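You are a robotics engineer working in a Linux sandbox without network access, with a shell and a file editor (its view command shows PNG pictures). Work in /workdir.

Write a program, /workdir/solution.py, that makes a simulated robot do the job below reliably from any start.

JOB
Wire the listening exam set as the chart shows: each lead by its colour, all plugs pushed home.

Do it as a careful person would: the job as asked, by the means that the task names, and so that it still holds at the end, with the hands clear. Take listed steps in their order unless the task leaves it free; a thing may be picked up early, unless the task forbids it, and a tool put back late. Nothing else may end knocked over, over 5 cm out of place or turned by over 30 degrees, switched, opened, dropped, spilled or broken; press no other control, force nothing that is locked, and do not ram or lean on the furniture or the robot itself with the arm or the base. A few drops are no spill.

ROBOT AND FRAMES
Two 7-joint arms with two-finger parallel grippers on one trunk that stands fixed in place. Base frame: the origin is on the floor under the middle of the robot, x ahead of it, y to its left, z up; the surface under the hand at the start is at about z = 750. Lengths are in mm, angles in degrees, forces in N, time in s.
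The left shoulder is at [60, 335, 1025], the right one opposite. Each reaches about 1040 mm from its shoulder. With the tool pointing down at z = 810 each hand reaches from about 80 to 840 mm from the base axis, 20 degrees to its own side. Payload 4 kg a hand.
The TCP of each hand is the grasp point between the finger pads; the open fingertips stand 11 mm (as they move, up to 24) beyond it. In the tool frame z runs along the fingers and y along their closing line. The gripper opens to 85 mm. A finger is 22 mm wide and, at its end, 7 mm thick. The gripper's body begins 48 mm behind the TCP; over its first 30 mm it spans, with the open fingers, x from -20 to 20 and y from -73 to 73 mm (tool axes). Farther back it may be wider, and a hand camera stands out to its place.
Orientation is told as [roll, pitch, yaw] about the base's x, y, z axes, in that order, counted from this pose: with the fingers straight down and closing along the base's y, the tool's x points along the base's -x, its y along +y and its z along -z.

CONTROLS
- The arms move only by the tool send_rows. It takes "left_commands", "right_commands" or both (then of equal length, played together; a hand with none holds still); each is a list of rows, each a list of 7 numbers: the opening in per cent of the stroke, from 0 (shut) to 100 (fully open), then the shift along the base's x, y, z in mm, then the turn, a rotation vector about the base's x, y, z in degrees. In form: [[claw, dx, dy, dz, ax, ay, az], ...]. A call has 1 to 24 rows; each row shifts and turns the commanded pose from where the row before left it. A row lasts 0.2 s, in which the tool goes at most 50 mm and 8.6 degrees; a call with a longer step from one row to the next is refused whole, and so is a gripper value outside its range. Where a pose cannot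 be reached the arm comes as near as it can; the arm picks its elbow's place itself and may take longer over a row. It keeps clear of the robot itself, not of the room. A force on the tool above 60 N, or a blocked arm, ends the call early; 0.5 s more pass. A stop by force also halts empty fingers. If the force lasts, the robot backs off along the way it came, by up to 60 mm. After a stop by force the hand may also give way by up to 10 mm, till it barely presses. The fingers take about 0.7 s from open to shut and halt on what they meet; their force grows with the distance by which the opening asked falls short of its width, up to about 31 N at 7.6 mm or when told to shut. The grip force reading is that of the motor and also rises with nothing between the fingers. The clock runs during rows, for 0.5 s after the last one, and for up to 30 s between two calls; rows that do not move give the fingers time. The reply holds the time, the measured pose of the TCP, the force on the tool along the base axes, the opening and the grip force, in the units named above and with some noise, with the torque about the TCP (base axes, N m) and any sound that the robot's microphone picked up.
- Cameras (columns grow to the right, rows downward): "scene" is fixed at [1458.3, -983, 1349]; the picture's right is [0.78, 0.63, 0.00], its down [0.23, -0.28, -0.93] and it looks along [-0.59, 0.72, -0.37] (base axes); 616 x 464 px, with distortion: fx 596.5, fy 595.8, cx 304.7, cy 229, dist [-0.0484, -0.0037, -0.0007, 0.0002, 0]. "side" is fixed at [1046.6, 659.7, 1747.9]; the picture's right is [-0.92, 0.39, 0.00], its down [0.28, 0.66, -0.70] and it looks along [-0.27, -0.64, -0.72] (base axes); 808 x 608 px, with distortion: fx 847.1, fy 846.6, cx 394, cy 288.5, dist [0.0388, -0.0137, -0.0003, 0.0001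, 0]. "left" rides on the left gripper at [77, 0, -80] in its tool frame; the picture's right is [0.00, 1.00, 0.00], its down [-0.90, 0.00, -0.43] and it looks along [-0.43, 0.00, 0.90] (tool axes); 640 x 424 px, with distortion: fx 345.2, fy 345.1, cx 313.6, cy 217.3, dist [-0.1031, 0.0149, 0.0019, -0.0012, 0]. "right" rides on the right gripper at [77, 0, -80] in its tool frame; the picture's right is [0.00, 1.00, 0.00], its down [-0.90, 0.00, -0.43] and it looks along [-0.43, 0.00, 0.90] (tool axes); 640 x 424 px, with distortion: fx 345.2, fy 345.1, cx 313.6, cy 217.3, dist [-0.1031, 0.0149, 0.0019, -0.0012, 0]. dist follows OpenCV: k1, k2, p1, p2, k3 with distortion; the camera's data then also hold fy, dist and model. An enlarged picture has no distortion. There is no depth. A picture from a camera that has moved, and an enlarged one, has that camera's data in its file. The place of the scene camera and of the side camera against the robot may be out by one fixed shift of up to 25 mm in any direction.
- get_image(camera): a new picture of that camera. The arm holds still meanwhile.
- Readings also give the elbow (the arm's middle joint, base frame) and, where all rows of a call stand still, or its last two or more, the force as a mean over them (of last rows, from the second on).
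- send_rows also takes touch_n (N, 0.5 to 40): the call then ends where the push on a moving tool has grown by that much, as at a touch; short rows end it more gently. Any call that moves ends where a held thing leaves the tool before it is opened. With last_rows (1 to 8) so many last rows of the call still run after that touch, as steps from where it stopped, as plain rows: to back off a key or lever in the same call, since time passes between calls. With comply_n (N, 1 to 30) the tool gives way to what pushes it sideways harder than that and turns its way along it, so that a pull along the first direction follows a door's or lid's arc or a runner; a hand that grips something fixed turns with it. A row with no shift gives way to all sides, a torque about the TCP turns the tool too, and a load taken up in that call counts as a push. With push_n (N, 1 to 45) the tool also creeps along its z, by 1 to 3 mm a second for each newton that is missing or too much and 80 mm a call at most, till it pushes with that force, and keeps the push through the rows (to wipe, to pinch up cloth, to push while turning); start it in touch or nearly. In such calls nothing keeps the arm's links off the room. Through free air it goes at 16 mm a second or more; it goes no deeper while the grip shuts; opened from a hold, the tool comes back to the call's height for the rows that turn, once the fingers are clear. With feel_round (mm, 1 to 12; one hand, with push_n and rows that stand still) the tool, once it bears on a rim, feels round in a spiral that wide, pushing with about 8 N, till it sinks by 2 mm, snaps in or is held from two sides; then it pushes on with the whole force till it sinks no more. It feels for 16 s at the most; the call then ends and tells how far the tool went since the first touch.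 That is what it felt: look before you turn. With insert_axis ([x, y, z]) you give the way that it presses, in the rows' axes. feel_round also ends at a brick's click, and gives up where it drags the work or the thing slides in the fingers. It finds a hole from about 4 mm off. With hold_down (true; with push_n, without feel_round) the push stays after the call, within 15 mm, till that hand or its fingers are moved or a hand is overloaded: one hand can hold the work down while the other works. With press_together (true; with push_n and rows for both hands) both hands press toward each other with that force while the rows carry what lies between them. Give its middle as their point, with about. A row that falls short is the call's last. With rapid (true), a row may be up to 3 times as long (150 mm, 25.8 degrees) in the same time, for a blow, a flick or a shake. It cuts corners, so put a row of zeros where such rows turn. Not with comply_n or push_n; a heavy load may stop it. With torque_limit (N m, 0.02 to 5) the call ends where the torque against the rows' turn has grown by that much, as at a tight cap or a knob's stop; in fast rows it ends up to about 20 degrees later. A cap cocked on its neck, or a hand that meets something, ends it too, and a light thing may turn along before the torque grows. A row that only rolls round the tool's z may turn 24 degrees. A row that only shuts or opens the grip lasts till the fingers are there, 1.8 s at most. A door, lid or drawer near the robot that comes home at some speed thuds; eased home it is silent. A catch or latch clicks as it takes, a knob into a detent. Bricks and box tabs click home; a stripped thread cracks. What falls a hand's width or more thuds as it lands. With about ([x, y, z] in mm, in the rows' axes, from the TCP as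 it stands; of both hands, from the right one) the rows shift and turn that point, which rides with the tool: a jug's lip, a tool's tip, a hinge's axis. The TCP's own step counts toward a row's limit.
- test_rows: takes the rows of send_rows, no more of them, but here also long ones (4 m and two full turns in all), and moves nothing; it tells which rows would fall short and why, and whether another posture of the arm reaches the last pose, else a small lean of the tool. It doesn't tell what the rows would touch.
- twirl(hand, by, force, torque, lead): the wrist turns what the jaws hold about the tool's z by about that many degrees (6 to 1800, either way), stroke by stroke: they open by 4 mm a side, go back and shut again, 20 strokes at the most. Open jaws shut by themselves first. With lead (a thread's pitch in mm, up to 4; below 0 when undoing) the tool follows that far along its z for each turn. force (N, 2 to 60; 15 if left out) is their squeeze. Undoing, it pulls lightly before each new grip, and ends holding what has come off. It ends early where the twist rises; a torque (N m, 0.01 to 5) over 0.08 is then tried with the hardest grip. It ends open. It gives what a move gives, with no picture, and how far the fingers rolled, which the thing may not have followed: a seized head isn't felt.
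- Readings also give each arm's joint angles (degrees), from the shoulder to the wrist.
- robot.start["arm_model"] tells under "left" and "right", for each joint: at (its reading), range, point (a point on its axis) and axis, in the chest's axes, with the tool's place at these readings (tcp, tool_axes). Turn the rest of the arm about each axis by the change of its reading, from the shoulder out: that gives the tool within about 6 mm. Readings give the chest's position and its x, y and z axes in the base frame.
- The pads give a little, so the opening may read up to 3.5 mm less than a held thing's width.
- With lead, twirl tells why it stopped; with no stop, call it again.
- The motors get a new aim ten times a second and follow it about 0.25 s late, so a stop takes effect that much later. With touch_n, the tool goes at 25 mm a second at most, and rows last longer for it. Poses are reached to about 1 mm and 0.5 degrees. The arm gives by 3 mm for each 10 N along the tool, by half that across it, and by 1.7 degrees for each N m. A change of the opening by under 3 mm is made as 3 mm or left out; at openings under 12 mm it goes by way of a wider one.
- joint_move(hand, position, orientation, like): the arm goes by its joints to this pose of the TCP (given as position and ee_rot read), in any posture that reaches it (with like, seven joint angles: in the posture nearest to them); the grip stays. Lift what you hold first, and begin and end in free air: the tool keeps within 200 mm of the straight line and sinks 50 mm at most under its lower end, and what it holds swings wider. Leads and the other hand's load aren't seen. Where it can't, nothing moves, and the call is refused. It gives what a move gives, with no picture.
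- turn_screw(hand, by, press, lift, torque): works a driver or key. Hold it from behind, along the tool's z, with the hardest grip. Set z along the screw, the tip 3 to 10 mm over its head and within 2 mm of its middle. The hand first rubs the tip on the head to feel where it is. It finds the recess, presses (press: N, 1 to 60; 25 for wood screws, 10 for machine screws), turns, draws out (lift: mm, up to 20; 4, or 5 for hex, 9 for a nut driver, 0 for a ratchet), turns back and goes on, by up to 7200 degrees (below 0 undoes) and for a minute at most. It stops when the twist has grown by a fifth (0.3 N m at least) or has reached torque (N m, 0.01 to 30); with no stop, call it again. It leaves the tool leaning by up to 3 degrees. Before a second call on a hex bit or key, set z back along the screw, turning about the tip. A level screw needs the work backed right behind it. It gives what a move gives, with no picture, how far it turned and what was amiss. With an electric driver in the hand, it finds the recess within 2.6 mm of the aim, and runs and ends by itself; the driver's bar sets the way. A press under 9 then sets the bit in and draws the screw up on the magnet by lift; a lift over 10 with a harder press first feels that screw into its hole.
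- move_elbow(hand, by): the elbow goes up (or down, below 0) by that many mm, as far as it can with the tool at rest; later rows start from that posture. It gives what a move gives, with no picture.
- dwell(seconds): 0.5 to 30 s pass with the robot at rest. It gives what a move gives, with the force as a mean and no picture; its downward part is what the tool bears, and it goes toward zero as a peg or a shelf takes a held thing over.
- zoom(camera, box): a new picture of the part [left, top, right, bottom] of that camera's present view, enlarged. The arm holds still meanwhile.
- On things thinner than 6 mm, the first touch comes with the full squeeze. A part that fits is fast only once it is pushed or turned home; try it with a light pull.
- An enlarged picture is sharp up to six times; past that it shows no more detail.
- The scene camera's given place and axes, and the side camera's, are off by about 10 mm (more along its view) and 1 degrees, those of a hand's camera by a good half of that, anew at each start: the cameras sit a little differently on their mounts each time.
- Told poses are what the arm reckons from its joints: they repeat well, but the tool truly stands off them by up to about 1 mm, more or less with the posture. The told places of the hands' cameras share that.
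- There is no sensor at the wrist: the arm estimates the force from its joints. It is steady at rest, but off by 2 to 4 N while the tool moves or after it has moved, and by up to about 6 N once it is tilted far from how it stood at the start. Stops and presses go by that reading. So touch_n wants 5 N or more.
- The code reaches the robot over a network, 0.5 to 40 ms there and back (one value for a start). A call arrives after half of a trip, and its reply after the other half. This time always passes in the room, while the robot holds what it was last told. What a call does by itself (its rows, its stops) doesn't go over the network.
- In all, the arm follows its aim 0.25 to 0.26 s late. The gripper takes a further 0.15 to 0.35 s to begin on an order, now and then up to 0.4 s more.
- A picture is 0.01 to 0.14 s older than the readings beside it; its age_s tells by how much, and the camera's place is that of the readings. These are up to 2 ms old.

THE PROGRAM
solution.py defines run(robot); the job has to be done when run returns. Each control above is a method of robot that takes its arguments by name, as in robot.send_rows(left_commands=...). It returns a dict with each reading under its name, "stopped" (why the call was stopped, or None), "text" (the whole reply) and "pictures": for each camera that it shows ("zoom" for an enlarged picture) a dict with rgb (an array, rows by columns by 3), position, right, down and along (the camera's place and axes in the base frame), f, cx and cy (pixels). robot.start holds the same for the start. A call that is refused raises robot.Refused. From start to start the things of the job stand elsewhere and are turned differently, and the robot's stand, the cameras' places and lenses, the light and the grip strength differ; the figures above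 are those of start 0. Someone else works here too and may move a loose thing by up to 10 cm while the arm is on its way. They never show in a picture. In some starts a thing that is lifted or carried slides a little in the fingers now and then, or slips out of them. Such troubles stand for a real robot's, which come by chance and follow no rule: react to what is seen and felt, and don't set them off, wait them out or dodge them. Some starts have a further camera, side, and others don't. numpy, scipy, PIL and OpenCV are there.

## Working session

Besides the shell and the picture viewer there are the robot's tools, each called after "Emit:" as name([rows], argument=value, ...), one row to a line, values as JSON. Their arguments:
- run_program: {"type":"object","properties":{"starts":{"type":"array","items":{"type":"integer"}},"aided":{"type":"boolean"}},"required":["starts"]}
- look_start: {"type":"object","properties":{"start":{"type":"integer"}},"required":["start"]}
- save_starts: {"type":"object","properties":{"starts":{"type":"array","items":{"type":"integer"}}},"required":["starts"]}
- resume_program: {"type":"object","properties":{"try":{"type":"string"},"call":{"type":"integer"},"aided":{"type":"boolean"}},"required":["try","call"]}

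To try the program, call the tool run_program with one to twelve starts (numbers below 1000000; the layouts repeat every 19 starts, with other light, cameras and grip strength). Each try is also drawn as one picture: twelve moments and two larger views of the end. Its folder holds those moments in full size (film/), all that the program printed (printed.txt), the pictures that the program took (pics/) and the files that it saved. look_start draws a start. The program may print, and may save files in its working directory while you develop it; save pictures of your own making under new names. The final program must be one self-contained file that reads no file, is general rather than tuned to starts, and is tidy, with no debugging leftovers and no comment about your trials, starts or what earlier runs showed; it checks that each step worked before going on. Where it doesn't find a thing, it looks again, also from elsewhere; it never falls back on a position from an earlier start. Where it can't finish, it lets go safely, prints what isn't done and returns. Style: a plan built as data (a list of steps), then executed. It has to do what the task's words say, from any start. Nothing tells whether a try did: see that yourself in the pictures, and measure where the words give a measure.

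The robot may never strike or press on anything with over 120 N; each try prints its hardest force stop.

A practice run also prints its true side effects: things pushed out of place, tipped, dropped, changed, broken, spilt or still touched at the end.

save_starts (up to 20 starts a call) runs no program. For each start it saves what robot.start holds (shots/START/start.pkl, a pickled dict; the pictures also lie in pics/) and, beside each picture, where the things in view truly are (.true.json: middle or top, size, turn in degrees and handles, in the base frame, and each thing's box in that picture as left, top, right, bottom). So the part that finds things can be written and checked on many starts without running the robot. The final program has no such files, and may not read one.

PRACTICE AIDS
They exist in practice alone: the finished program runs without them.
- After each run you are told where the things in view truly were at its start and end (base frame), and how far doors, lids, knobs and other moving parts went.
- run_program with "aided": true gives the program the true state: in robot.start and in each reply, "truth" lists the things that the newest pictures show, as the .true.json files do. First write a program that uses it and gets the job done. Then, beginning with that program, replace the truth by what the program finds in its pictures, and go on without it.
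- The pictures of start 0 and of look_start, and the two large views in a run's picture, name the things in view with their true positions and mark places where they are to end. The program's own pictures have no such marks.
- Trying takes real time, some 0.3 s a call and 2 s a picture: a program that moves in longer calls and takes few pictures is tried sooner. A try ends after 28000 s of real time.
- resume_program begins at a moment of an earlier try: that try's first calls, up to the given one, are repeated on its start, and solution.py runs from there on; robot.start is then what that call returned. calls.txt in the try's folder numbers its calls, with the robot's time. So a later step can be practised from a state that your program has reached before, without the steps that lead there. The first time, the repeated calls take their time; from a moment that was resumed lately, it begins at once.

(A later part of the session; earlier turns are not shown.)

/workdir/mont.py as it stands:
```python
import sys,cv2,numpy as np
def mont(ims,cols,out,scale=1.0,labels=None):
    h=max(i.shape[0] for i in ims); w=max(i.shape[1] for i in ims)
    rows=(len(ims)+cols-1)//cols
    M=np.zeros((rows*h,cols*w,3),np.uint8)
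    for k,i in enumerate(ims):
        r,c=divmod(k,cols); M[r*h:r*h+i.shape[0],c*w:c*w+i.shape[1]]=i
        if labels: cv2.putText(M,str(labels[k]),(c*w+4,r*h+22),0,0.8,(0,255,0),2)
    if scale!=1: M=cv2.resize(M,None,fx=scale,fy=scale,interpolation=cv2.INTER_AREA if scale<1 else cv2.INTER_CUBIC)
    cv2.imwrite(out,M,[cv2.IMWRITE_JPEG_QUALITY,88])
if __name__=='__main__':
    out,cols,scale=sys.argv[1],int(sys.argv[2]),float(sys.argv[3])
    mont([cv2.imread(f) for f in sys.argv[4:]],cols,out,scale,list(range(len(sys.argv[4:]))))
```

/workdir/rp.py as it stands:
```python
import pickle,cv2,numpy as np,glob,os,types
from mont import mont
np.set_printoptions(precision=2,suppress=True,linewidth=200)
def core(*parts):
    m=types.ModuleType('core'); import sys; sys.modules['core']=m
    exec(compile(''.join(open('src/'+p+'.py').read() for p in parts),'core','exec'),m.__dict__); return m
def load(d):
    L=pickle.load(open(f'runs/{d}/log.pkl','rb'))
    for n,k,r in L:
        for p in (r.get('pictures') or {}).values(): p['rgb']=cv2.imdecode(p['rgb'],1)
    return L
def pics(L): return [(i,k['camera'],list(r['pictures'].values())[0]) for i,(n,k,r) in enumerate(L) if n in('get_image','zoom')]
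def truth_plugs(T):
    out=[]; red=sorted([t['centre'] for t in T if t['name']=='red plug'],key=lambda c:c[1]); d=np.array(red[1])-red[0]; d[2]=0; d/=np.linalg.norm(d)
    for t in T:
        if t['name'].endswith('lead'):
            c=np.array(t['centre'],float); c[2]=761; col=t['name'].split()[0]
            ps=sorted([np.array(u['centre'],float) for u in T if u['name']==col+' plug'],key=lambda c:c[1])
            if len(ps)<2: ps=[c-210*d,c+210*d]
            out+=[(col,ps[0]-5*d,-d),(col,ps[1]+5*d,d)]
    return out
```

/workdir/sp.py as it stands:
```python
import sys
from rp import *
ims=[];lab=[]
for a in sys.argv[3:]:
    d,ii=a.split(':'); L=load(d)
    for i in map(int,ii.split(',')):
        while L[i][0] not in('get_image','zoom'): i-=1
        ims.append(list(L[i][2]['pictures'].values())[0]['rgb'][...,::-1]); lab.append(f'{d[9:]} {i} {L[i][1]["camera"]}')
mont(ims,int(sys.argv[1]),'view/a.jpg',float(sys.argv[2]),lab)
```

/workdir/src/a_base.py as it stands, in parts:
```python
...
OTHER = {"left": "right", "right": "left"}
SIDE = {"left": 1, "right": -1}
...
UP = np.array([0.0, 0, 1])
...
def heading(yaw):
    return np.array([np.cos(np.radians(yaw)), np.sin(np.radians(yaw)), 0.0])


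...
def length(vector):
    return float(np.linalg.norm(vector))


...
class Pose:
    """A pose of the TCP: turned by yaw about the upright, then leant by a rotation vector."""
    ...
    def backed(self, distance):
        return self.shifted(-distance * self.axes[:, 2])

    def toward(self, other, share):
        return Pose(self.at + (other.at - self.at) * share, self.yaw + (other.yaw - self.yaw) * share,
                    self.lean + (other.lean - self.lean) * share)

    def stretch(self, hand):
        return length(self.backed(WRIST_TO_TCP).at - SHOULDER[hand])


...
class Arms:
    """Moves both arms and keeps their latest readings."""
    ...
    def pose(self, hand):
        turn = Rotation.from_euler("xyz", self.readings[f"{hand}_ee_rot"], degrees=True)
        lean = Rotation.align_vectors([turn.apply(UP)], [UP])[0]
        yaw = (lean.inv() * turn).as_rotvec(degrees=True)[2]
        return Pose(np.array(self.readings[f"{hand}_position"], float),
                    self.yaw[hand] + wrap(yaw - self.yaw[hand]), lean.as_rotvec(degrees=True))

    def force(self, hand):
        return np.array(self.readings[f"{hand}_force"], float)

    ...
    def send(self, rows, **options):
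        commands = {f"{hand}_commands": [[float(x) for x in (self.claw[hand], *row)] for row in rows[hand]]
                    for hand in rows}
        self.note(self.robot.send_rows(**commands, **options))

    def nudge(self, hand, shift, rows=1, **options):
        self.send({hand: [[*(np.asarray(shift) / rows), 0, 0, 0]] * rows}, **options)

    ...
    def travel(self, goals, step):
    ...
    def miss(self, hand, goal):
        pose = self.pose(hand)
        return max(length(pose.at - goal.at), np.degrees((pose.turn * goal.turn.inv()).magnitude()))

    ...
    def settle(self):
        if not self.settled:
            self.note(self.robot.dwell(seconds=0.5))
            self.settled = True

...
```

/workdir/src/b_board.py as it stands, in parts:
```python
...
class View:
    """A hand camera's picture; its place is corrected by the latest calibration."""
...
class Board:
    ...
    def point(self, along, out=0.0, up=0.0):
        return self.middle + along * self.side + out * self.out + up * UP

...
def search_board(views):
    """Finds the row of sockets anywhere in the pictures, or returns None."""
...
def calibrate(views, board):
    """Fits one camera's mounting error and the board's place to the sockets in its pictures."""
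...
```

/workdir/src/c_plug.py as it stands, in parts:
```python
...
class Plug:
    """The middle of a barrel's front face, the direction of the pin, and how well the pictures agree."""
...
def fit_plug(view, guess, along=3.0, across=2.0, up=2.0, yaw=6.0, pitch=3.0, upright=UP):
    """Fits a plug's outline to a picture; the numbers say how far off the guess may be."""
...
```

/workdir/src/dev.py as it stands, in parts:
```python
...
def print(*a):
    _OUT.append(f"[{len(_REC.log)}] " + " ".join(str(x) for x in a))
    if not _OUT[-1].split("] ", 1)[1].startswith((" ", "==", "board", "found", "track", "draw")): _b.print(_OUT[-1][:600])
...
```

```bash
cd /workdir && cut -c1-200 runs/009_start24/dbg.txt | grep -v " push \| plugged\|== \|did not snap" | head -150
```

```text
[32] board [627.5  -0.4 791. ] 0.0 [-0.8  2.1  0. ] {'left': array([-2.6, -3.5, -7.8, -0.2, -0.3, -0.3]), 'right': array([-5.1, -1.4, -5.6,  0.1, -0.3, -0.3])}
[36] found {'grey': [(793, 205, 764, 90, 0.71), (794, -226, 761, -90, 0.7)], 'red': [(692, 230, 764, 90, 0.71), (692, -201, 761, -90, 0.69)], 'yellow': [(860, 195, 765, 91, 0.73), (861, -235, 764, -90
[36] draw white left [  0. 220.   0.]
[40]  hover left [-0.9 -0.9 -2.7] 762.6 -0.9 0.8
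[44]  held left [-21.3   0.2  20.3] [-0.2  0.3] 0.7 14.1
[55] track [627.2   0.6 791. ] 0.1 9 set()
[59]  hover right [0.  0.2 0.9] 762.0 -0.6 0.7
[60]  hover left [-1.3 -0.2 -1.1] 762.7 0.4 0.7
[64]  held right [-21.1   0.6  19.4] [-0.3  0.5] 0.6 14.1
[65]  held left [-20.4   0.3  19.6] [-0.1 -0.9] 0.7 14.1
[71]  held right [-20.6  -0.8  19.9] [-3.7 -2.3] 0.6 14.1
[74]  held right [-21.4  -0.8  19. ] [-3.6 -5.4] 0.6 14.1
[74]  socket DESK A True [ 0.  -2.2  0. ]
[81]  slide -2:0 -0:1 2:-0 2:2 2:7 2:10
[85]  held right [-20.4  -1.   20.5] [-4.2 -2.3] 0.6 14.1
[85]  socket DESK A True [ 0.1 -1.9  0. ]
[93]  slide -3:0 -0:-1 1:-0 1:5 1:7 1:10
[97]  held right [-21.7  -0.6  20.9] [-4.2 -4.5] 0.6 14.1
[97]  socket DESK A True [-0.1 -2.3  0. ]
[105]  slide -3:0 -1:-0 2:0 3:2 3:5 3:9 3:11
[109]  held right [-22.1  -1.   22.5] [-4.5 -2.4] 0.6 14.1
[109]  socket DESK A True [-0.7 -2.   0. ]
[117]  slide -3:0 -0:-0 2:-1 3:1 3:3 3:7 4:10
[121]  held right [-22.3  -0.8  22.5] [-4.4 -2.7] 0.6 14.1
[121]  socket DESK A True [-1.9 -2.4  0. ]
[130]  slide -3:0 -0:0 2:1 3:4 3:6 3:9
[131] plug in the red lead: the plug would not enter DESK A
[146] track [626.5   0.4 791. ] -0.1 9 set()
[150] plug in the red lead: the right hand cannot reach [776. -95. 896.]
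[154] track [626.4   0.  791. ] -0.1 9 set()
[158] plug in the red lead: the right hand cannot reach [776. -95. 896.]
[162] track [626.4   0.3 791. ] -0.1 9 set()
[166] plug in the red lead: the right hand cannot reach [776. -95. 896.]
[166] draw green right [   0.1 -140.    -0. ]
[170]  hover right [0.3 0.3 0.5] 761.8 -0.6 0.6
[174]  held right [-20.8   1.1  19.5] [0.7 0.6] 0.6 14.1
[185] track [627.1  -1.1 791. ] -0.1 7 set()
[189]  hover right [-5.1 -1.2 -1.7] 761.9 -0.8 0.6
[190]  hover left [-4.5  0.3 -2.5] 757.9 -0.5 0.6
[194]  held right [-21.6   0.7  20.2] [-0.2  0.5] 0.6 14.1
[195]  held left [-21.1   0.5  19.5] [ 0.2 -0. ] 0.6 13.6
[201]  held right [-19.9   1.5  20.1] [-0.3 -0.4] 0.8 14.1
[204]  held right [-21.1   1.7  21. ] [-0.2 -2.2] 0.7 14.1
[204]  socket AMPLIFIER 5 True [ 0.5 -0.9  0. ]
[215]  slide -2:0 -1:-0 2:-0 4:-1 6:-0 8:-1 11:-1 12:0 13:1 16:1
[224]  held left [-21.5  -0.7  19.8] [-0.  -0.3] 0.5 13.6
[227]  held left [-22.2  -0.6  20.6] [-0.1 -2.2] 0.6 13.6
[227]  socket DESK E True [-0.1  1.5  0. ]
[240]  slide -3:0 -1:0 2:0 3:-0 6:0 8:0 10:-0 11:2 12:4 15:4 17:4
[306] track [626.7  -0.9 791. ] 0.0 8 set()
[310]  hover right [ 4.2 -0.9 -3.7] 756.3 -5.6 0.6
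[311]  hover left [ 1.1  0.  -1.9] 761.8 -0.4 0.6
[315]  held right [-19.2   0.7  21.2] [-0.3  5.6] 0.6 13.6
[316]  held left [-21.6   0.3  19.1] [-0.1 -0.1] 0.6 13.6
[322]  held right [-17.6   1.4  21. ] [0.1 4.7] 0.8 13.6
[325]  held right [-17.8   1.8  20.7] [0.3 3.3] 0.7 13.6
[325]  socket AMPLIFIER 3 True [ 0.3 -1.   0. ]
[338]  slide -3:0 -1:0 2:1 3:2 7:2 8:3 11:2 12:2 14:4 15:5 17:7
[347]  held left [-21.7  -0.5  19.7] [-0.2 -0.3] 0.6 13.6
[350]  held left [-24.7  -0.2  21.3] [-0.1 -4.2] 0.6 13.6
[350]  socket DESK C True [-0.1  1.3  0. ]
[362]  slide -3:0 -1:1 1:0 4:1 6:2 8:2 10:2 12:3 13:6 13:11 13:14
[438] track [623.7  -0.8 791. ] -0.3 7 set()
[442]  hover right [19.1  1.4  2. ] 763.0 -1.1 0.6
[442] plug in the grey lead: a grey plug is not where it was
[448] track [624.   -0.8 791. ] -0.4 7 set()
[452] found {'grey': [(813, 205, 763, 88, 0.74), (814, -227, 760, -91, 0.72)]}
[456]  hover right [-0.1  1.   1.9] 761.5 0.0 0.7
[457]  hover left [ 0.4 -0.9 -1.3] 761.9 -0.6 0.7
[460] plug in the grey lead: a hand fell short of its goal
[467] track [623.9  -0.8 791. ] -0.3 7 set()
[471] found {'grey': [(813, 205, 764, 89, 0.74), (814, -225, 763, -89, 0.71)]}
[475]  hover right [ 0.7  0.  -1.2] 762.1 -0.4 0.7
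[476]  hover left [ 0.3 -0.3 -1.9] 761.8 -0.4 0.7
[479] plug in the grey lead: a hand fell short of its goal
[486] track [623.8  -0.8 791. ] -0.3 7 set()
[490] found {'grey': [(814, 205, 763, 89, 0.73), (815, -226, 761, -90, 0.7)]}
[494]  hover right [0.  0.8 0.6] 762.0 -0.3 0.7
[495]  hover left [ 0.1 -0.6 -1.4] 761.9 -0.6 0.7
[498] plug in the grey lead: a hand fell short of its goal
[505] track [624.6  -1.8 791. ] -0.4 5 set()
[509]  hover right [-0.   1.7  1.3] 761.6 -0.5 0.7
[510]  hover left [ 4.8  0.9 -0.6] 761.3 -0.0 0.7
[516]  held right [-24.5   1.   20.1] [ 0.3 -0.1] 0.6 14.1
[517]  held left [-17.2   1.2  15.8] [ 1.8 -9.4] 0.6 0.0
[517] plug in the blue lead: a blue plug is not well in the fingers
[530] track [624.3  -1.5 791. ] -0.4 4 set()
[534] found {'blue': [(834, 224, 762, 88, 0.7), (823, -209, 761, -93, 0.66)]}
[538]  hover right [0.4 0.4 0.7] 761.6 -0.4 0.7
[539]  hover left [ 0.  -0.2 -1.2] 761.2 0.1 0.7
[543]  held right [-21.    0.6  19.9] [-0.1  0.3] 0.7 14.1
[544]  held left [-20.8   0.4  19.9] [ 0.  -0.1] 0.7 13.6
[550]  held right [-19.8   1.9  20. ] [ 0.  -0.6] 0.8 14.1
[553]  held right [-20.5   1.8  20.9] [-0.1 -2.1] 0.7 14.1
[553]  socket AMPLIFIER 4 True [ 0.3 -0.8  0. ]
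[566]  slide -3:0 -0:-0 2:0 4:1 6:1 9:1 11:1 12:4 13:5 13:8 16:6 18:6
[575]  held left [-22.1  -0.5  20.7] [-0.3 -1.3] 0.6 13.6
[578]  held left [-21.8  -0.3  20.5] [-0.2 -2.4] 0.6 13.6
[578]  socket DESK D True [-0.1  1.3  0. ]
[591]  slide -3:0 -1:1 1:-1 3:-1 5:-0 8:-1 10:-1 12:1 12:3 13:5 16:5 18:6
[735] track [620.6  -1.  791. ] 0.3 6 set()
[739]  hover right [ 1.1 -1.9 -1.2] 762.9 0.5 0.7
[740]  hover left [ 1.2 -1.7 -3.5] 761.8 -0.5 0.7
[744]  held right [-21.1   0.8  21.6] [-0.1 -0.3] 0.7 13.6
[745]  held left [-20.7   0.4  21.7] [-0.4  0.5] 0.7 14.1
[751]  held right [-19.7  -0.7  22.2] [-3.9 -0.3] 0.6 13.6
[754]  held right [-20.6  -0.7  20.5] [-3.7 -4.7] 0.6 13.6
[754]  socket DESK B True [-2.9 -1.7  0. ]
[763]  slide -3:0 -1:-0 1:2 1:6 1:7 2:11
[767]  held right [-19.8  -1.2  22.2] [-4.4 -2. ] 0.6 13.6
[767]  socket DESK B True [-3.5 -1.6  0. ]
[774]  slide -3:0 -1:0 0:3 1:5 1:9 2:11
[778]  held right [-20.8  -0.8  23.5] [-4.4 -0.6] 0.6 13.6
[778]  socket DESK B True [-5.4 -1.9  0. ]
[785]  slide -4:0 -1:0 1:1 1:7 1:9 1:12
[789]  held right [-21.1  -1.   23.9] [-4.4 -1. ] 0.6 13.6
[789]  socket DESK B True [-5.7 -1.6  0. ]
[795]  slide -3:0 -1:0 1:2 1:5 1:9
[799]  held right [-20.4  -1.   23.4] [-4.3 -0.9] 0.6 13.6
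[799]  socket DESK B True [-5.2 -1.8  0. ]
[806]  slide -3:0 -1:0 1:1 1:5 1:7 2:11
[807] plug in the yellow lead: the plug would not enter DESK B
[819] track [618.5  -1.3 791. ] 0.2 4 {'DESK B'}
[827] found {'yellow': [(704, 16, 763, 164, 0.72), (704, -253, 764, -163, 0.68)]}
[827] plug in the yellow lead: the left hand cannot reach [728.  26. 861.]
[831] track [619.2  -1.1 791. ] -0.2 5 set()
[839] found {'yellow': [(704, 16, 763, 164, 0.73), (704, -253, 763, -163, 0.67)]}
[839] plug in the yellow lead: the left hand cannot reach [728.  25. 861.]
[843] track [619.4  -1.1 791. ] -0.4 5 set()
[851] found {'yellow': [(704, 16, 764, 164, 0.72), (704, -252, 764, -163, 0.68)]}
[851] plug in the yellow lead: the left hand cannot reach [725.  10. 763.]
[852] not done: {'AMPLIFIER 2', 'DESK A', 'PLAYER OUT', 'DESK B', 'AMPLIFIER IN', 'AMPLIFIER 4', 'AMPLIFIER 1', 'DESK D'}
```

```bash
cd /workdir && cut -c1-200 runs/009_start23/dbg.txt | awk -F'[][]' '$2>1028 && $2<1075'; tail -n 12 runs/009_start23/printed.txt | cut -c1-300; sed -n '1069,1073p' runs/009_start23/calls.txt | cut -c1-250; nproc
```

```text
[1034] track [ 601.1 -119.4  790.7] -0.4 2 set()
[1038]  hover right [ 0.6  1.1 -0.6] 763.7 0.6 0.7
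[1039]  hover left [ 0.4 -1.2 -1.7] 763.3 -1.2 0.8
[1043]  held right [-22.8  -1.3  20.6] [ 0.  -0.6] 0.7 13.7
[1044]  held left [-21.9  -0.2  24.2] [-0.3  0.9] 0.7 12.8
[1050]  held right [-24.6   0.3  22. ] [ 0.3 -1.1] 0.6 13.9
[1053]  held right [-25.2   0.8  22.6] [ 0.7 -1.3] 0.6 13.9
[1053]  socket DESK B True [-1.6 -0.1  0. ]
[1065]  slide -3:0 -0:0 1:0 4:1 6:1 8:1 10:2 10:5 11:6 12:9 16:5
[1068]  plugged DESK B [11.7  0.  -0.1] -0.2 1.7 0.6
[1069] plug in the yellow lead: a move was stopped: stopped in row 1 (left hand): the held thing left the tool; the commanded pose is now the measured one
[1071] == plug in the yellow lead 1071 938.7
[613] plug in the grey lead: the plug in AMPLIFIER IN did not snap home
[658] plug in the grey lead: the plug in AMPLIFIER IN did not snap home
[703] plug in the grey lead: the plug in AMPLIFIER IN did not snap home
[748] plug in the grey lead: the plug in AMPLIFIER IN did not snap home
[858] plug in the blue lead: the plug in AMPLIFIER 4 did not snap home
[903] plug in the blue lead: the plug in AMPLIFIER 4 did not snap home
[991] plug in the blue lead: the plug in DESK D did not snap home
[1069] plug in the yellow lead: a move was stopped: stopped in row 1 (left hand): the held thing left the tool; the commanded pose is now the measured one
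[1077] plug in the yellow lead: the sockets are not where they were
[1085] plug in the yellow lead: the left hand cannot reach [754.  -0. 896.]
[1093] plug in the yellow lead: the left hand cannot reach [757.  -6. 896.]
[1094] not done: {'DESK C', 'AMPLIFIER 2', 'DESK B', 'AMPLIFIER IN', 'AMPLIFIER 3'}
1069 937.7 s send_rows
1070 938.7 s dwell
1071 940.0 s send_rows
1072 941.5 s send_rows
1073 943.5 s send_rows
2
```

```bash
cd /workdir && cat > q1.py <<'E'
from rp import *
import sys
L=load(sys.argv[1])
for i in eval(sys.argv[2]):
    n,k,r=L[i]
    if 'left_position' not in r: print(i,n,r.get('refused','')); continue
    s=f'{i} {n[:6]} '
    for h in sys.argv[3].split(','):
        c=k.get(h+'_commands')
        if c: s+=f'cmd{len(c)} {np.sum(c,0)[1:].round(1)} c{c[-1][0]:.0f} '
        s+=f"| {h[0]} {np.array(r[h+'_position'])} {np.array(r[h+'_ee_rot']).round(0)} F{np.array(r[h+'_force']).round(0)} w{r[h+'_gripper_width']} "
        if len(sys.argv)>4: s+=str(np.round(r[h+'_joint angles']))
    print(s,(r['stopped'] or '')[:70])
E
python q1.py 009_start24 "range(455,460)" left,right j; python q1.py 009_start23 "[1039,1040,1041,1044,1045,1046,1047,1048,1065,1066,1068,1069]" left; python sp.py 3 0.7 009_start24:70,73,84,750 009_start23:1038,1043
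```

```text
455 zoom 
456 zoom 
457 send_r cmd4 [  2.7  -1.6 -24.   -0.2  -0.2  -0.4] c25 | l [812.  182.3 785.6] [-8.  0. 88.] F[0. 3. 6.] w21.1 [10. 78. -8. 17.  9. 77. 79.]cmd4 [  2.8   0.6 -19.1   0.2   0.3   0.9] c25 | r [ 814.8 -205.3  788.9] [  7.   0. -90.] F[-1. -1.  7.] w22.1 [  8.  79. -14.  14.  15.  80.  78.] 
458 send_r cmd2 [-1.9  0.8 -4.6  0.2  0.6  0.1] c25 | l [811.4 181.4 785.3] [-8. -0. 88.] F[1. 2. 9.] w21.1 [11. 78. -8. 17.  9. 77. 79.]cmd2 [-3.4  0.3 -8.6 -0.   0.4  0. ] c25 | r [ 813.8 -205.1  788.3] [  8.   0. -90.] F[-1. -2. 16.] w22.1 [  8.  77. -14.  19.  15.  77.  78.] 
459 send_r cmd2 [-1.3  1.7 -4.3 -0.1  0.6  0.2] c25 | l [810.2 181.3 785.3] [-8.  0. 88.] F[ 0. -0. 12.] w21.1 [11. 77. -8. 18.  9. 77. 79.]cmd2 [-2.4  0.1 -8.  -0.1  1.2  0. ] c25 | r [ 815.  -205.1  788.4] [  8.   0. -90.] F[-0. -3. 21.] w22.7 [  8.  78. -14.  16.  15.  78.  78.] 
1039 send_r cmd4 [  8.4  -1.1 -23.3  -0.   -0.1  -0.4] c25 | l [853.4  71.  784. ] [-22.  -0.  89.] F[-1.  0.  2.] w20.8  
1040 send_r cmd1 [0. 0. 0. 0. 0. 0.] c0 | l [853.3  70.9 784.1] [-22.  -0.  89.] F[-1.  0.  3.] w12.8  
1041 dwell | l [853.3  70.9 784.1] [-22.  -0.  89.] F[-1.  0.  3.] w12.8  
1044 send_r cmd2 [-5.7  0.  13.9  0.   0.   0. ] c0 | l [847.6  71.1 797.8] [-22.  -0.  89.] F[-0.  0.  0.] w12.8  
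1045 send_r cmd4 [  6.9 -14.1  51.6  -0.3  -2.2  -0.1] c0 | l [854.9  57.5 849.2] [-24.   0.  89.] F[-1.  0.  1.] w12.8  
1046 send_r cmd16 [-167.8 -166.6   -0.8  -35.2   38.4   82.8] c0 | l [ 686.8 -109.1  847.8] [ 18.  -0. 179.] F[-1.  1.  0.] w12.8  
1047 send_r | l [ 687.  -108.8  847.4] [ 18.  -0. 179.] F[-1.  0.  1.] w12.8  
1048 dwell | l [ 687.  -108.8  847.4] [ 18.  -0. 179.] F[-1.  1.  0.] w12.8  
1065 send_r | l [ 687.  -108.8  847.5] [ 18.  -0. 179.] F[-1.  0.  0.] w12.4  
1066 dwell | l [ 687.1 -108.8  847.6] [ 18.  -0. 179.] F[-1.  0.  1.] w0.0  
1068 send_r | l [ 687.1 -108.8  847.5] [ 18.  -0. 179.] F[-1.  0.  0.] w0.0  stopped in row 1 (left hand): the held thing left the tool; the comman
1069 send_r cmd1 [0. 0. 0. 0. 0. 0.] c25 | l [ 687.1 -108.7  847.4] [ 18.  -0. 179.] F[-1.  0.  0.] w20.8  
```

View /workdir/view/a.jpg

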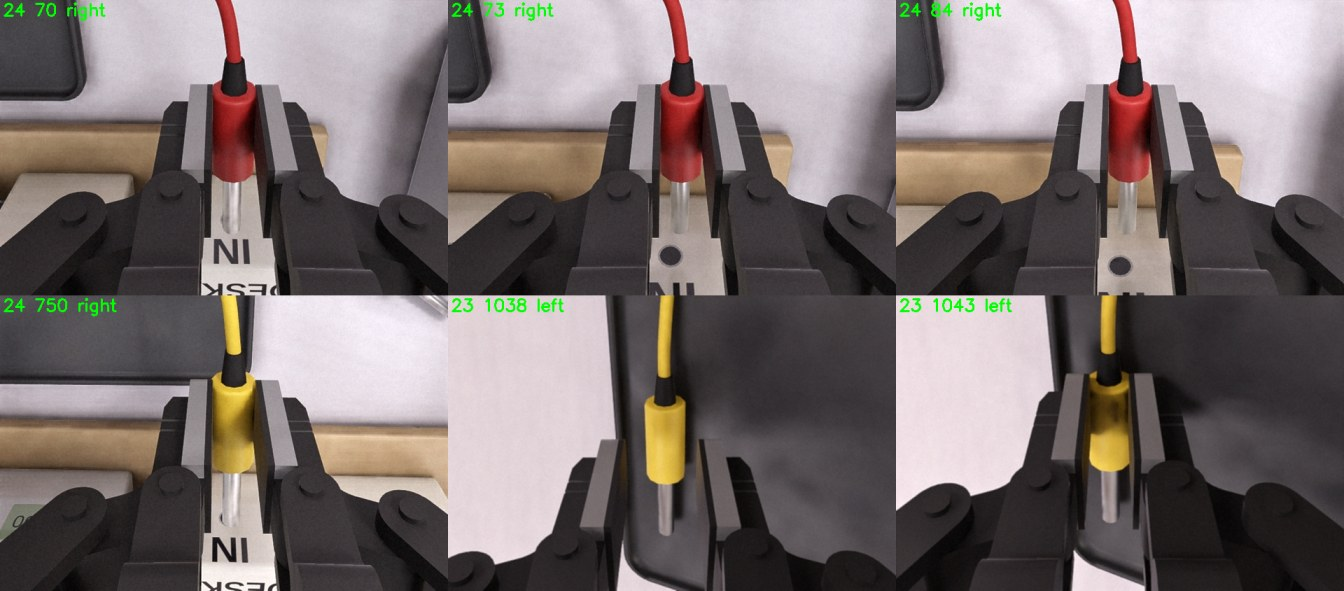

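```bash
cd /workdir && cat > q2.py <<'E'
from rp import *
import sys
L=pickle.load(open(f'runs/{sys.argv[1]}/log.pkl','rb'))
last={}
for i,(n,k,r) in enumerate(L):
    for t in r.get('truth') or []:
        if t['name'] in sys.argv[2].split(','):
            c=np.array(t['centre'])
            old=last.setdefault(t['name'],[])
            if not any(np.linalg.norm(c-o)<4 for o in old): print(i,n,t['name'],c,t.get('turn'),np.round(r.get('left_position',0)),np.round(r.get('right_position',0))); old.append(c)
E
python q2.py 009_start24 "grey plug,grey lead" | head -20; python q2.py 009_start21 "yellow lead,blue lead,grey lead" | head -20;  python -c "
import pickle
L=pickle.load(open('runs/009_start24/log.pkl','rb'))
print([ (t['name'],t['centre'],t.get('size')) for t in L[0][2]['truth'] if 'plug' not in t['name']])"; tail -3 runs/009_start21/dbg.txt | cut -c1-200; grep -v "^\[[0-9]*\]  \|==\|track" runs/009_start21/dbg.txt | cut -c1-170
```

```text
0 start grey lead [794. -10. 757.] None [ 492.  231. 1055.] [ 392. -240. 1104.]
0 start grey plug [ 794. -220.  761.] None [ 492.  231. 1055.] [ 392. -240. 1104.]
0 start grey plug [794. 200. 761.] None [ 492.  231. 1055.] [ 392. -240. 1104.]
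197 send_rows grey lead [802. -10. 762.] None [714. 329. 844.] [713.  92. 845.]
197 send_rows grey plug [ 806. -220.  761.] None [714. 329. 844.] [713.  92. 845.]
197 send_rows grey plug [809. 200. 761.] None [714. 329. 844.] [713.  92. 845.]
198 send_rows grey lead [810. -10. 761.] None [714. 329. 843.] [713.  92. 844.]
198 send_rows grey plug [ 813. -220.  761.] None [714. 329. 843.] [713.  92. 844.]
198 send_rows grey plug [814. 200. 761.] None [714. 329. 843.] [713.  92. 844.]
510 send_rows grey lead [816.  -9. 760.] None [830. 204. 786.] [ 827. -183.  790.]
510 send_rows grey plug [ 817. -220.  762.] None [830. 204. 786.] [ 827. -183.  790.]
510 send_rows grey plug [823. 200. 761.] None [830. 204. 786.] [ 827. -183.  790.]
511 send_rows grey plug [ 817. -220.  769.] None [830. 205. 784.] [ 826. -180.  780.]
513 send_rows grey plug [ 813. -222.  768.] None [831. 205. 790.] [ 824. -182.  781.]
517 send_rows grey lead [813. -23. 758.] None [831. 205. 790.] [ 823. -192.  781.]
517 send_rows grey plug [ 812. -232.  768.] None [831. 205. 790.] [ 823. -192.  781.]
517 send_rows grey plug [817. 188. 761.] None [831. 205. 790.] [ 823. -192.  781.]
518 send_rows grey lead [813. -30. 758.] None [831. 203. 790.] [ 825. -200.  781.]
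518 send_rows grey plug [ 813. -239.  768.] None [831. 203. 790.] [ 825. -200.  781.]
518 send_rows grey plug [817. 181. 761.] None [831. 203. 790.] [ 825. -200.  781.]
0 start grey lead [ 744. -110.  757.] None [ 538.   75. 1068.] [ 506. -313. 1012.]
0 start yellow lead [ 812. -120.  757.] None [ 538.   75. 1068.] [ 506. -313. 1012.]
0 start blue lead [778. -90. 757.] None [ 538.   75. 1068.] [ 506. -313. 1012.]
283 send_rows grey lead [ 742. -112.  786.] None [741.  74. 851.] [ 700. -116.  852.]
284 send_rows grey lead [741.  78. 780.] None [657. 215. 846.] [645. -14. 845.]
312 send_rows grey lead [729.  79. 765.] None [634. 217. 812.] [601. -12. 866.]
315 send_rows grey lead [725.  78. 765.] None [627. 214. 812.] [601. -12. 866.]
318 send_rows grey lead [721.  78. 766.] None [622. 215. 812.] [601. -12. 866.]
321 send_rows grey lead [716.  79. 766.] None [615. 215. 812.] [601. -12. 866.]
324 send_rows grey lead [712.  79. 767.] None [609. 216. 812.] [601. -12. 866.]
349 send_rows grey lead [708.  79. 767.] None [557. 219. 839.] [607. -13. 804.]
376 send_rows grey lead [704.  81. 767.] None [617. 214. 804.] [550.  62. 839.]
379 send_rows grey lead [700.  81. 768.] None [611. 215. 804.] [551.  62. 839.]
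403 send_rows grey lead [700.  87. 767.] None [652. 122. 843.] [645. -77. 844.]
590 send_rows blue lead [778. -90. 766.] None [775. 103. 795.] [ 778. -281.  796.]
591 send_rows blue lead [779. -90. 798.] None [774.  87. 851.] [ 779. -266.  852.]
592 send_rows blue lead [734.  53. 800.] None [652. 154. 844.] [644. -46. 844.]
596 send_rows blue lead [722.  51. 784.] None [652. 153. 844.] [622. -47. 811.]
600 send_rows blue lead [718.  50. 784.] None [652. 154. 845.] [616. -47. 811.]
604 send_rows blue lead [714.  49. 785.] None [652. 153. 844.] [607. -46. 812.]
[('grey lead', [794.0, -10.0, 757.0], None), ('red lead', [692.0, 15.0, 757.0], None), ('yellow lead', [862.0, -20.0, 757.0], None), ('green lead', [760.0, 25.0, 757.0], None), ('blue lead', [828.0, 10.0, 757.0], None), ('white lead', [726.0, -25.0, 757.0], None)]
[977] plug in the yellow lead: the plug in AMPLIFIER 2 did not snap home
[977] == withdraw 977 932.9
[980] not done: {'AMPLIFIER 2', 'AMPLIFIER IN', 'PLAYER OUT'}
[32] board [ 569.  -110.2  791. ] 0.5 [-0.4 -3.   0.1] {'left': array([ 2. ,  1.5,  1.5, -0.3, -0.2, -0.1]), 'right': array([ 2.9, -4.6, -4.9,  0.2,  0.4, -0.1])}
[36] found {'grey': [(745, -324, 760, -90, 0.71), (744, 104, 763, 90, 0.69)], 'red': [(642, -298, 762, -90, 0.69), (642, 128, 764, 90, 0.66)], 'yellow': [(811, -332, 764,
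[36] draw white left [  0.1 190.    0. ]
[195] plug in the red lead: the plug in AMPLIFIER 1 did not snap home
[233] draw green right [   0. -140.   -0.]
[258] plug in the white lead: a white plug is not where it was
[272] found {'white': [(744, 103, 763, 90, 0.69), (697, -150, 762, -90, 0.68)]}
[526] plug in the grey lead: a grey plug is not where it was
[540] found {'grey': [(760, -114, 761, -72, 0.64), (514, 101, 763, 65, 0.51)]}
[542] plug in the grey lead: a move was stopped: stopped in row 3 (left hand): the force on the tool passed its limit at 64 N (the readings are from after the stop); the 
[556] found {'grey': [(760, -115, 762, -72, 0.64), (514, 101, 760, 62, 0.51)]}
[558] plug in the grey lead: a move was stopped: stopped in row 4 (left hand): the force on the tool passed its limit at 68 N (the readings are from after the stop); the 
[572] found {'grey': [(760, -114, 760, -73, 0.64), (516, 100, 763, 59, 0.51)]}
[574] plug in the grey lead: a move was stopped: stopped in row 3 (left hand): the force on the tool passed its limit at 60 N (the readings are from after the stop); the 
[842] plug in the yellow lead: the plug in AMPLIFIER 2 did not snap home
[887] plug in the yellow lead: the plug in AMPLIFIER 2 did not snap home
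[932] plug in the yellow lead: the plug in AMPLIFIER 2 did not snap home
[977] plug in the yellow lead: the plug in AMPLIFIER 2 did not snap home
[980] not done: {'AMPLIFIER 2', 'AMPLIFIER IN', 'PLAYER OUT'}
```

```bash
cd /workdir && cat > src/x_push.py <<'E'
def run(robot):
    a=Arms(robot); h='right' if a.pose('right').at[2]<820 else 'left'; o=OTHER[h]; a.claw={h:11,o:0}
    y=a.pose(h).yaw; out=heading(y+180); side=np.cross(UP,out)
    tip=a.pose(o).backed(-24).at; ph=a.pose(h).at
    a.nudge(o,30*UP,rows=2); p0=a.pose(o)
    print(p0, (tip-ph)@side)
    for d in (80,100,120):
      for turn in (0,90,-90):
        for roll in (10,20,30):
            pt=tip+side*(SIDE[o]*d-(tip-ph)@side)+3*UP
            g=Pose(pt,y+turn,-SIDE[o]*roll*out).backed(24)
            if g.stretch(o)>729: continue
            w=[p0.toward(g,i/12) for i in range(13)]
            r=robot.test_rows(**{o+'_commands':[[0,*map(float,b.at-c.at),*map(float,(b.turn*c.turn.inv()).as_rotvec(degrees=True))] for c,b in zip(w,w[1:])]})
            print(d,turn,roll,r['text'][:130].replace('\n',' '))
E
cat src/a_base.py src/x_push.py > solution.py
```

```text
(no output)
```

Emit:
resume_program(try="009_start23", call=384)

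```text
start 23: the program ran to its end; ended at 367 s after 28 calls; force stops 0; side effects: none; picture: runs/013_start23/film.png
truly, at the start (base frame, mm): grey lead middle [794.0, -110.0, 757.0]; grey plug middle [794.0, -320.0, 761.0], turned -178.0 degrees; grey plug middle [794.0, 100.0, 761.0], turned -2.0 degrees; red lead middle [692.0, -85.0, 757.0]; red plug middle [692.0, -295.0, 761.0], turned -4.0 degrees; red plug middle [692.0, 125.0, 761.0], turned -108.0 degrees; yellow lead middle [862.0, -120.0, 757.0]; yellow plug middle [862.0, -330.0, 762.0], turned -95.0 degrees; yellow plug middle [862.0, 90.0, 761.0], turned -2.0 degrees; green lead middle [760.0, -75.0, 757.0]; green plug middle [760.0, -285.0, 761.0], turned -8.0 degrees; green plug middle [760.0, 135.0, 762.0], turned -104.0 degrees; blue lead middle [828.0, -90.0, 757.0]; blue plug middle [828.0, -300.0, 761.0], turned -178.0 degrees; blue plug middle [828.0, 120.0, 761.0], turned -2.0 degrees; white lead middle [726.0, -125.0, 757.0]
truly, at the end (base frame, mm): grey lead middle [794.0, -110.0, 757.0]; grey plug middle [794.0, -320.0, 761.0], turned -178.0 degrees; grey plug middle [795.0, 100.0, 761.0], turned -4.0 degrees; red lead middle [692.0, -301.0, 777.0]; red plug middle [615.0, -450.0, 791.0], turned -93.0 degrees; red plug middle [621.0, -148.0, 791.0], turned 88.0 degrees; yellow lead middle [862.0, -120.0, 757.0]; yellow plug middle [862.0, -330.0, 762.0], turned -107.0 degrees; yellow plug middle [862.0, 90.0, 761.0], turned -3.0 degrees; green lead middle [757.0, -235.0, 758.0]; green plug middle [756.0, -445.0, 757.0], turned 29.0 degrees; green plug middle [759.0, -25.0, 761.0], turned 180.0 degrees; blue lead middle [828.0, -90.0, 757.0];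 blue plug middle [828.0, -300.0, 761.0], turned -178.0 degrees; blue plug middle [828.0, 120.0, 761.0], turned -2.0 degrees; white lead middle [735.0, 90.0, 773.0]
Pose(at=array([615.1,  49.4, 846.7]), yaw=np.float64(178.0), lean=array([0., 0., 0.])) -159.47971353561098
80 0 10 every row is in reach
80 0 20 every row is in reach
80 0 30 every row is in reach
80 90 10 every row is in reach
80 90 20 every row is in reach
80 90 30 every row is in reach
80 -90 10 every row is in reach
80 -90 20 every row is in reach
80 -90 30 every row is in reach
100 0 10 every row is in reach
100 0 20 every row is in reach
100 0 30 every row is in reach
100 90 10 every row is in reach
100 90 20 every row is in reach
100 90 30 every row is in reach
100 -90 10 every row is in reach
100 -90 20 every row is in reach
100 -90 30 every row is in reach
120 0 10 every row is in reach
120 0 20 every row is in reach
120 0 30 every row is in reach
120 90 10 every row is in reach
120 90 20 every row is in reach
120 90 30 every row is in reach
120 -90 10 every row is in reach
120 -90 20 every row is in reach
120 -90 30 every row is in reach
```

```bash
cd /workdir && cat > src/x_push.py <<'E'
ROCK=[(0,1),(0,-1),(1,0),(-1,0)]
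def press(a,h,out):
    side=np.cross(UP,out); start=a.pose(h); idle=a.force(h); snaps=a.snaps; stuck=0; T=[]
    for i in range(45):
        pose=a.pose(h); f=a.force(h)-idle; d=pose.at-start.at; push=f@out
        T.append(f"{d@out:.1f},{d@side:.1f},{d[2]:.1f}:{push:.0f},{f@side:.0f},{f[2]:.0f}")
        if a.snaps>snaps or a.readings['stopped']: break
        limit=min(18+0.7*stuck,28)
        steer=0.25*f-0.6*(d-np.clip(d,-0.4,0.4))
        if push>limit-2:
            u,v=ROCK[stuck%4]; steer=steer+1.5*(u*side+v*UP); stuck+=1
        shift=steer-(steer@out+np.clip((limit-push)/1.5,-1,2))*out
        a.send({h:[[*shift,*(0.7*(start.lean-pose.lean))]]})
    print(a.snaps-snaps,a.pose(h).lean.round(1),' '.join(T))
def run(robot):
    np.set_printoptions(precision=1,suppress=True)
    a=Arms(robot); h='right' if a.pose('right').at[2]<820 else 'left'; o=OTHER[h]; a.claw={h:11,o:0}
    y=a.pose(h).yaw; out=heading(y+180); side=np.cross(UP,out)
    tip=a.pose(o).backed(-24).at; ph=a.pose(h).at
    a.nudge(o,30*UP,rows=2); p0=a.pose(o); tip[2]=816
    pt=tip+side*(SIDE[o]*80-(tip-ph)@side)+12*UP
    ok=None
    for roll in (30,25,20,15,10):
        g=Pose(pt,y,-SIDE[o]*roll*out).backed(24)
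        a.travel({o:g},10); a.settle()
        print(roll,round(a.miss(o,g),1),a.force(o),a.force(h),a.pose(h).at-ph)
        if a.miss(o,g)>2 or length(a.pose(h).at-ph)>1: break
        ok=roll
    g=Pose(pt-8*UP,y,-SIDE[o]*(ok+5)*out).backed(24); a.travel({o:g},10); p1=a.pose(o).at
    a.nudge(o,np.zeros(3),rows=2,push_n=40,hold_down=True,insert_axis=(0.38*out-UP).tolist())
    print(a.force(o),a.pose(o).at-p1); p1=a.pose(o).at
    press(a,h,out)
    print(a.force(o),a.pose(o).at-p1)
    a.nudge(h,18*out,rows=3);print(a.force(o),a.pose(o).at-p1)
E
cat src/a_base.py src/x_push.py > solution.py
```

```text
(no output)
```

Emit:
resume_program(try="009_start23", call=384)

```text
start 23: the program ran to its end; ended at 396 s after 35 calls; force stops 0; side effects: exam board is still touched; picture: runs/014_start23/film.png
truly, at the start (base frame, mm): grey lead middle [794.0, -110.0, 757.0]; grey plug middle [794.0, -320.0, 761.0], turned -178.0 degrees; grey plug middle [794.0, 100.0, 761.0], turned -2.0 degrees; red lead middle [692.0, -85.0, 757.0]; red plug middle [692.0, -295.0, 761.0], turned -4.0 degrees; red plug middle [692.0, 125.0, 761.0], turned -108.0 degrees; yellow lead middle [862.0, -120.0, 757.0]; yellow plug middle [862.0, -330.0, 762.0], turned -95.0 degrees; yellow plug middle [862.0, 90.0, 761.0], turned -2.0 degrees; green lead middle [760.0, -75.0, 757.0]; green plug middle [760.0, -285.0, 761.0], turned -8.0 degrees; green plug middle [760.0, 135.0, 762.0], turned -104.0 degrees; blue lead middle [828.0, -90.0, 757.0]; blue plug middle [828.0, -300.0, 761.0], turned -178.0 degrees; blue plug middle [828.0, 120.0, 761.0], turned -2.0 degrees; white lead middle [726.0, -125.0, 757.0]
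truly, at the end (base frame, mm): grey lead middle [794.0, -110.0, 757.0]; grey plug middle [794.0, -320.0, 761.0], turned -178.0 degrees; grey plug middle [795.0, 100.0, 761.0], turned -4.0 degrees; red lead middle [692.0, -301.0, 777.0]; red plug middle [615.0, -450.0, 791.0], turned -93.0 degrees; red plug middle [621.0, -148.0, 791.0], turned 88.0 degrees; yellow lead middle [862.0, -120.0, 757.0]; yellow plug middle [862.0, -330.0, 762.0], turned -107.0 degrees; yellow plug middle [862.0, 90.0, 761.0], turned -3.0 degrees; green lead middle [757.0, -235.0, 758.0]; green plug middle [756.0, -445.0, 757.0], turned 29.0 degrees; green plug middle [759.0, -25.0, 761.0], turned 180.0 degrees; blue lead middle [828.0, -90.0, 757.0]; blue plug middle [828.0, -300.0, 761.0], turned -178.0 degrees; blue plug middle [828.0, 120.0, 761.0], turned -2.0 degrees; white lead middle [726.0, 91.0, 773.0]
30 0.6 [-1.6 -1.9  1.3] [-1.5 -0.3  1.8] [ 0.5  0.1 -0.8]
25 1.0 [-0.1 -2.1  0.5] [-1.4 -0.1  1.7] [ 0.6 -0.1 -0.7]
20 1.0 [ 0.2 -0.9  1. ] [-0.9  0.   1.8] [ 0.5  0.1 -0.7]
15 0.8 [ 0.  -0.9  1. ] [-0.8  0.2  1. ] [ 0.5  0.  -0.7]
10 0.5 [-0.1 -2.2  0.5] [-0.8  0.2  1. ] [ 0.5  0.1 -0.7]
[-6.9 -4.1 11.2] [ 3.9 -0.9 -5.5]
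1 [-0.2 -0.1  0. ] 0.0,0.0,0.0:0,0,0 -1.8,0.3,0.8:0,-0,-0 -3.3,-0.1,0.8:2,-0,-0 -3.2,0.4,1.5:7,-1,-0 -3.5,0.3,0.9:8,-0,0 -7.4,0.2,-0.4:6,-0,1 -9.2,-0.2,0.5:8,-0,-0 -9.5,0.5,0.5:9,-1,-0 -10.1,0.2,1.5:13,-1,-0 -10.4,0.1,1.5:15,-1,-0 -11.0,0.2,1.3:18,-1,-1 -10.9,0.3,1.3:18,-2,-2 -11.1,0.1,0.5:18,-1,-0 -11.4,0.7,0.4:19,-2,-0 -11.6,-0.2,0.3:20,-0,-0 -11.7,-0.2,0.8:20,-1,-1 -11.9,-0.3,0.7:21,-0,0 -11.8,0.8,0.4:22,-2,0 -15.1,0.1,0.0:19,1,1 -17.5,-0.0,-0.1:18,0,0 -19.9,0.1,0.1:18,1,0 -21.9,0.1,-0.1:18,-1,-0
[-16.7  -9.6  29. ] [ 3.6  1.1 -0.2]
[-16.3  -9.3  28.5] [ 3.6  1.1 -0.2]
```

```bash
cd /workdir && cat >> rp.py <<'E'
from scipy.spatial.transform import Rotation as _R
def tool(r,h):
    return np.array(r[h+'_position'],float), _R.from_euler('xyz',r[h+'_ee_rot'],degrees=True).as_matrix()*[-1,1,-1]
def fixed_pics(L):
    out=[]; last=None
    for i,(n,k,r) in enumerate(L):
        if 'left_position' in r: last=r
        if n in('get_image','zoom'):
            h=k['camera']; p=dict(list(r['pictures'].values())[0]); at,ax=tool(last,h)
            p['told']=np.array(p['position']); p['position']=at+ax@[77,0,-80]; out.append((i,h,p,last,k.get('box')))
    return out
E
cat > e8.py <<'E'
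from rp import *
C=core('a_base','b_board','c_plug'); cal={}
for run in ('009_start21','009_start23','009_start24'):
    L=load(run); P=fixed_pics(L); err={h:np.zeros(6) for h in C.HANDS}
    V=[C.View(h,p,err) for i,h,p,r,b in P]; b0=C.search_board(V[:2])
    B={h:C.calibrate([v for v in V[:14] if v.hand==h],b0) for h in C.HANDS}; cal[run]=(B['left'].middle,B['left'].yaw,err)
    print(run,B['left'].middle,B['left'].middle-B['right'].middle,err)
    T=truth_plugs(L[0][2]['truth']); H={'left':[],'right':[]}; G={'left':[],'right':[]}
    for (i,h,p,r,box),v in zip(P,V):
        at,ax=tool(r,h); w=r[h+'_gripper_width']
        if box==[150,150,490,375] and at[2]<812 and abs(ax[0,0])<.3:
            c,f,d=min(T,key=lambda t:np.linalg.norm(t[1]-at))
            if np.linalg.norm((f-21*d-at)[:2])<14:
                q=C.fit_plug(v,C.Plug(f,d),4,3); e=q.front-f; H[h].append(f'{e[0]:.1f},{e@d:.1f},{e[2]:.1f}')
        if box==[150,199,490,424] and 12<w<15:
            q=C.fit_plug(v,C.Plug(at+ax@[-21,0,20],-ax[:,0]),2,0.8,1.5,0.01,2.5,-ax[:,2])
            f=(q.front-at)@ax; t=(q.point(30)-at)@ax; G[h].append(f'{i}:{f[1]:.1f}|{f[2]:.1f},{t[2]:.1f}')
    for h in H: print(' hover',h,' '.join(H[h])); print(' held',h,' '.join(G[h]))
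pickle.dump(cal,open('cal009.pkl','wb'))
E
python e8.py
```

```text
009_start21 [ 569.   -111.05  791.04] [ 0.22 -0.24  0.07] {'left': array([ 2.18,  1.3 ,  2.3 , -0.32, -0.18, -0.08]), 'right': array([ 3.01, -4.13, -5.19,  0.3 ,  0.39, -0.04])}
 hover left 0.1,-1.8,1.9 -0.2,-1.4,1.8 -0.1,-1.3,1.5 -0.6,-1.0,0.9 -0.3,-1.8,1.4
 held left 43:0.7|20.0,20.1 64:0.5|18.8,18.5 96:0.5|19.4,18.5 99:0.5|21.0,18.6 281:0.5|20.4,20.4 311:0.4|20.6,20.4 314:0.3|20.5,20.5 400:0.4|19.7,19.6 433:0.3|20.5,20.0 436:0.3|20.2,19.8 589:0.3|19.0,19.3 619:0.3|19.9,19.6 622:0.5|20.6,18.8 712:0.3|21.2,21.5 742:0.4|22.5,20.7 745:0.3|21.8,21.4
 hover right 0.1,-1.3,1.4 -0.1,-1.2,1.5 8.9,0.1,0.8 0.3,-0.9,1.4 -0.2,-1.2,1.2
 held right 63:0.3|19.0,19.3 70:0.1|20.2,20.1 73:0.2|20.2,19.3 242:-0.0|18.8,19.2 280:0.1|19.8,20.1 287:0.3|20.3,20.4 290:0.3|20.2,20.4 399:0.0|21.0,23.6 406:0.3|21.2,23.4 409:0.2|22.7,23.7 588:0.4|19.3,19.6 595:0.2|19.5,19.6 598:0.2|19.9,20.1 711:0.2|19.1,18.9 718:0.2|19.0,18.4 721:0.1|18.6,18.2
009_start23 [ 625.09 -120.5   790.95] [-0.56 -0.43 -0.04] {'left': array([ 1.6 ,  0.02, -2.94, -0.13, -0.39,  0.24]), 'right': array([ 3.21,  3.04, -0.39, -0.41, -0.25, -0.01])}
 hover left 0.3,-2.4,2.0 -0.2,-2.2,1.7 -0.1,-2.0,1.3 -0.4,-1.7,1.1
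 held left 43:0.4|20.2,20.3 64:0.3|19.6,19.1 94:0.6|20.7,19.4 97:0.8|20.3,19.3 294:0.1|20.3,21.6 324:0.2|21.1,22.1 327:0.4|21.9,21.3 488:0.2|19.9,19.8 518:0.4|20.2,19.9 521:0.4|19.7,19.8 763:0.2|20.1,20.2 793:0.4|21.5,21.2 796:0.4|22.0,21.0 1043:0.0|23.6,24.0
 hover right 0.7,-0.8,1.8 0.6,-0.4,1.9 1.3,-0.2,2.0 0.5,-0.5,2.0 0.7,-0.4,1.6
 held right 63:0.5|19.4,19.4 70:0.5|20.4,20.2 73:0.7|20.7,20.4 273:0.4|20.3,20.3 293:0.8|19.4,19.9 300:0.6|20.4,20.5 303:0.5|20.4,20.2 487:0.7|18.1,18.5 494:0.4|19.7,19.7 497:0.9|18.7,16.5 762:0.5|20.0,20.0 769:0.5|20.5,20.5 772:0.6|20.8,20.8 1042:0.6|20.5,20.3 1049:0.4|21.9,21.4 1052:0.5|21.7,21.3
009_start24 [627.03   0.11 790.99] [-0.01 -0.25  0.03] {'left': array([-2.77, -3.46, -7.18, -0.16, -0.27, -0.23]), 'right': array([-5.36, -1.45, -5.53,  0.04, -0.28, -0.37])}
 hover left -0.3,-1.4,1.4 -0.8,-0.7,1.6 1.4,-4.0,0.9 -1.1,2.2,0.1 0.3,-2.1,-1.0 4.9,0.7,0.1 6.7,-1.8,0.5 -0.4,-2.3,0.6
 held left 43:0.0|20.7,20.8 64:0.2|19.6,19.0 194:0.0|19.4,19.4 223:-0.1|20.0,19.5 226:-0.2|20.5,19.1 315:-0.0|19.6,19.4 346:0.2|20.5,20.0 349:0.1|21.6,19.2 543:0.1|20.0,19.9 574:0.1|20.4,19.9 577:0.0|20.6,19.0 744:-0.0|21.8,22.0
 hover right -0.6,-1.1,0.7 -0.5,-1.1,0.5 18.7,-2.0,1.7 -0.3,-2.4,0.6 -5.3,1.5,0.2 -0.6,-0.2,0.7
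 held right 63:0.1|20.2,20.3 70:0.1|20.8,20.7 73:0.1|21.2,21.1 84:0.2|20.6,20.5 96:0.1|21.0,19.3 108:-0.1|21.2,20.9 120:0.0|20.9,20.8 173:0.2|19.6,19.8 193:0.0|20.5,20.7 200:-0.1|20.4,20.4 203:0.1|21.1,20.2 314:-0.2|21.3,24.2 321:0.1|21.7,24.1 324:0.3|22.0,23.4 515:0.1|19.8,19.8 542:0.2|20.5,20.5 549:-0.0|20.8,20.4 552:0.1|21.8,20.0 743:0.0|21.5,21.2 750:0.1|22.3,21.9 753:0.1|22.0,21.6 766:-0.1|22.6,22.0 777:-0.1|22.5,22.1 788:-0.0|22.5,22.0 798:-0.1|22.1,21.7
```

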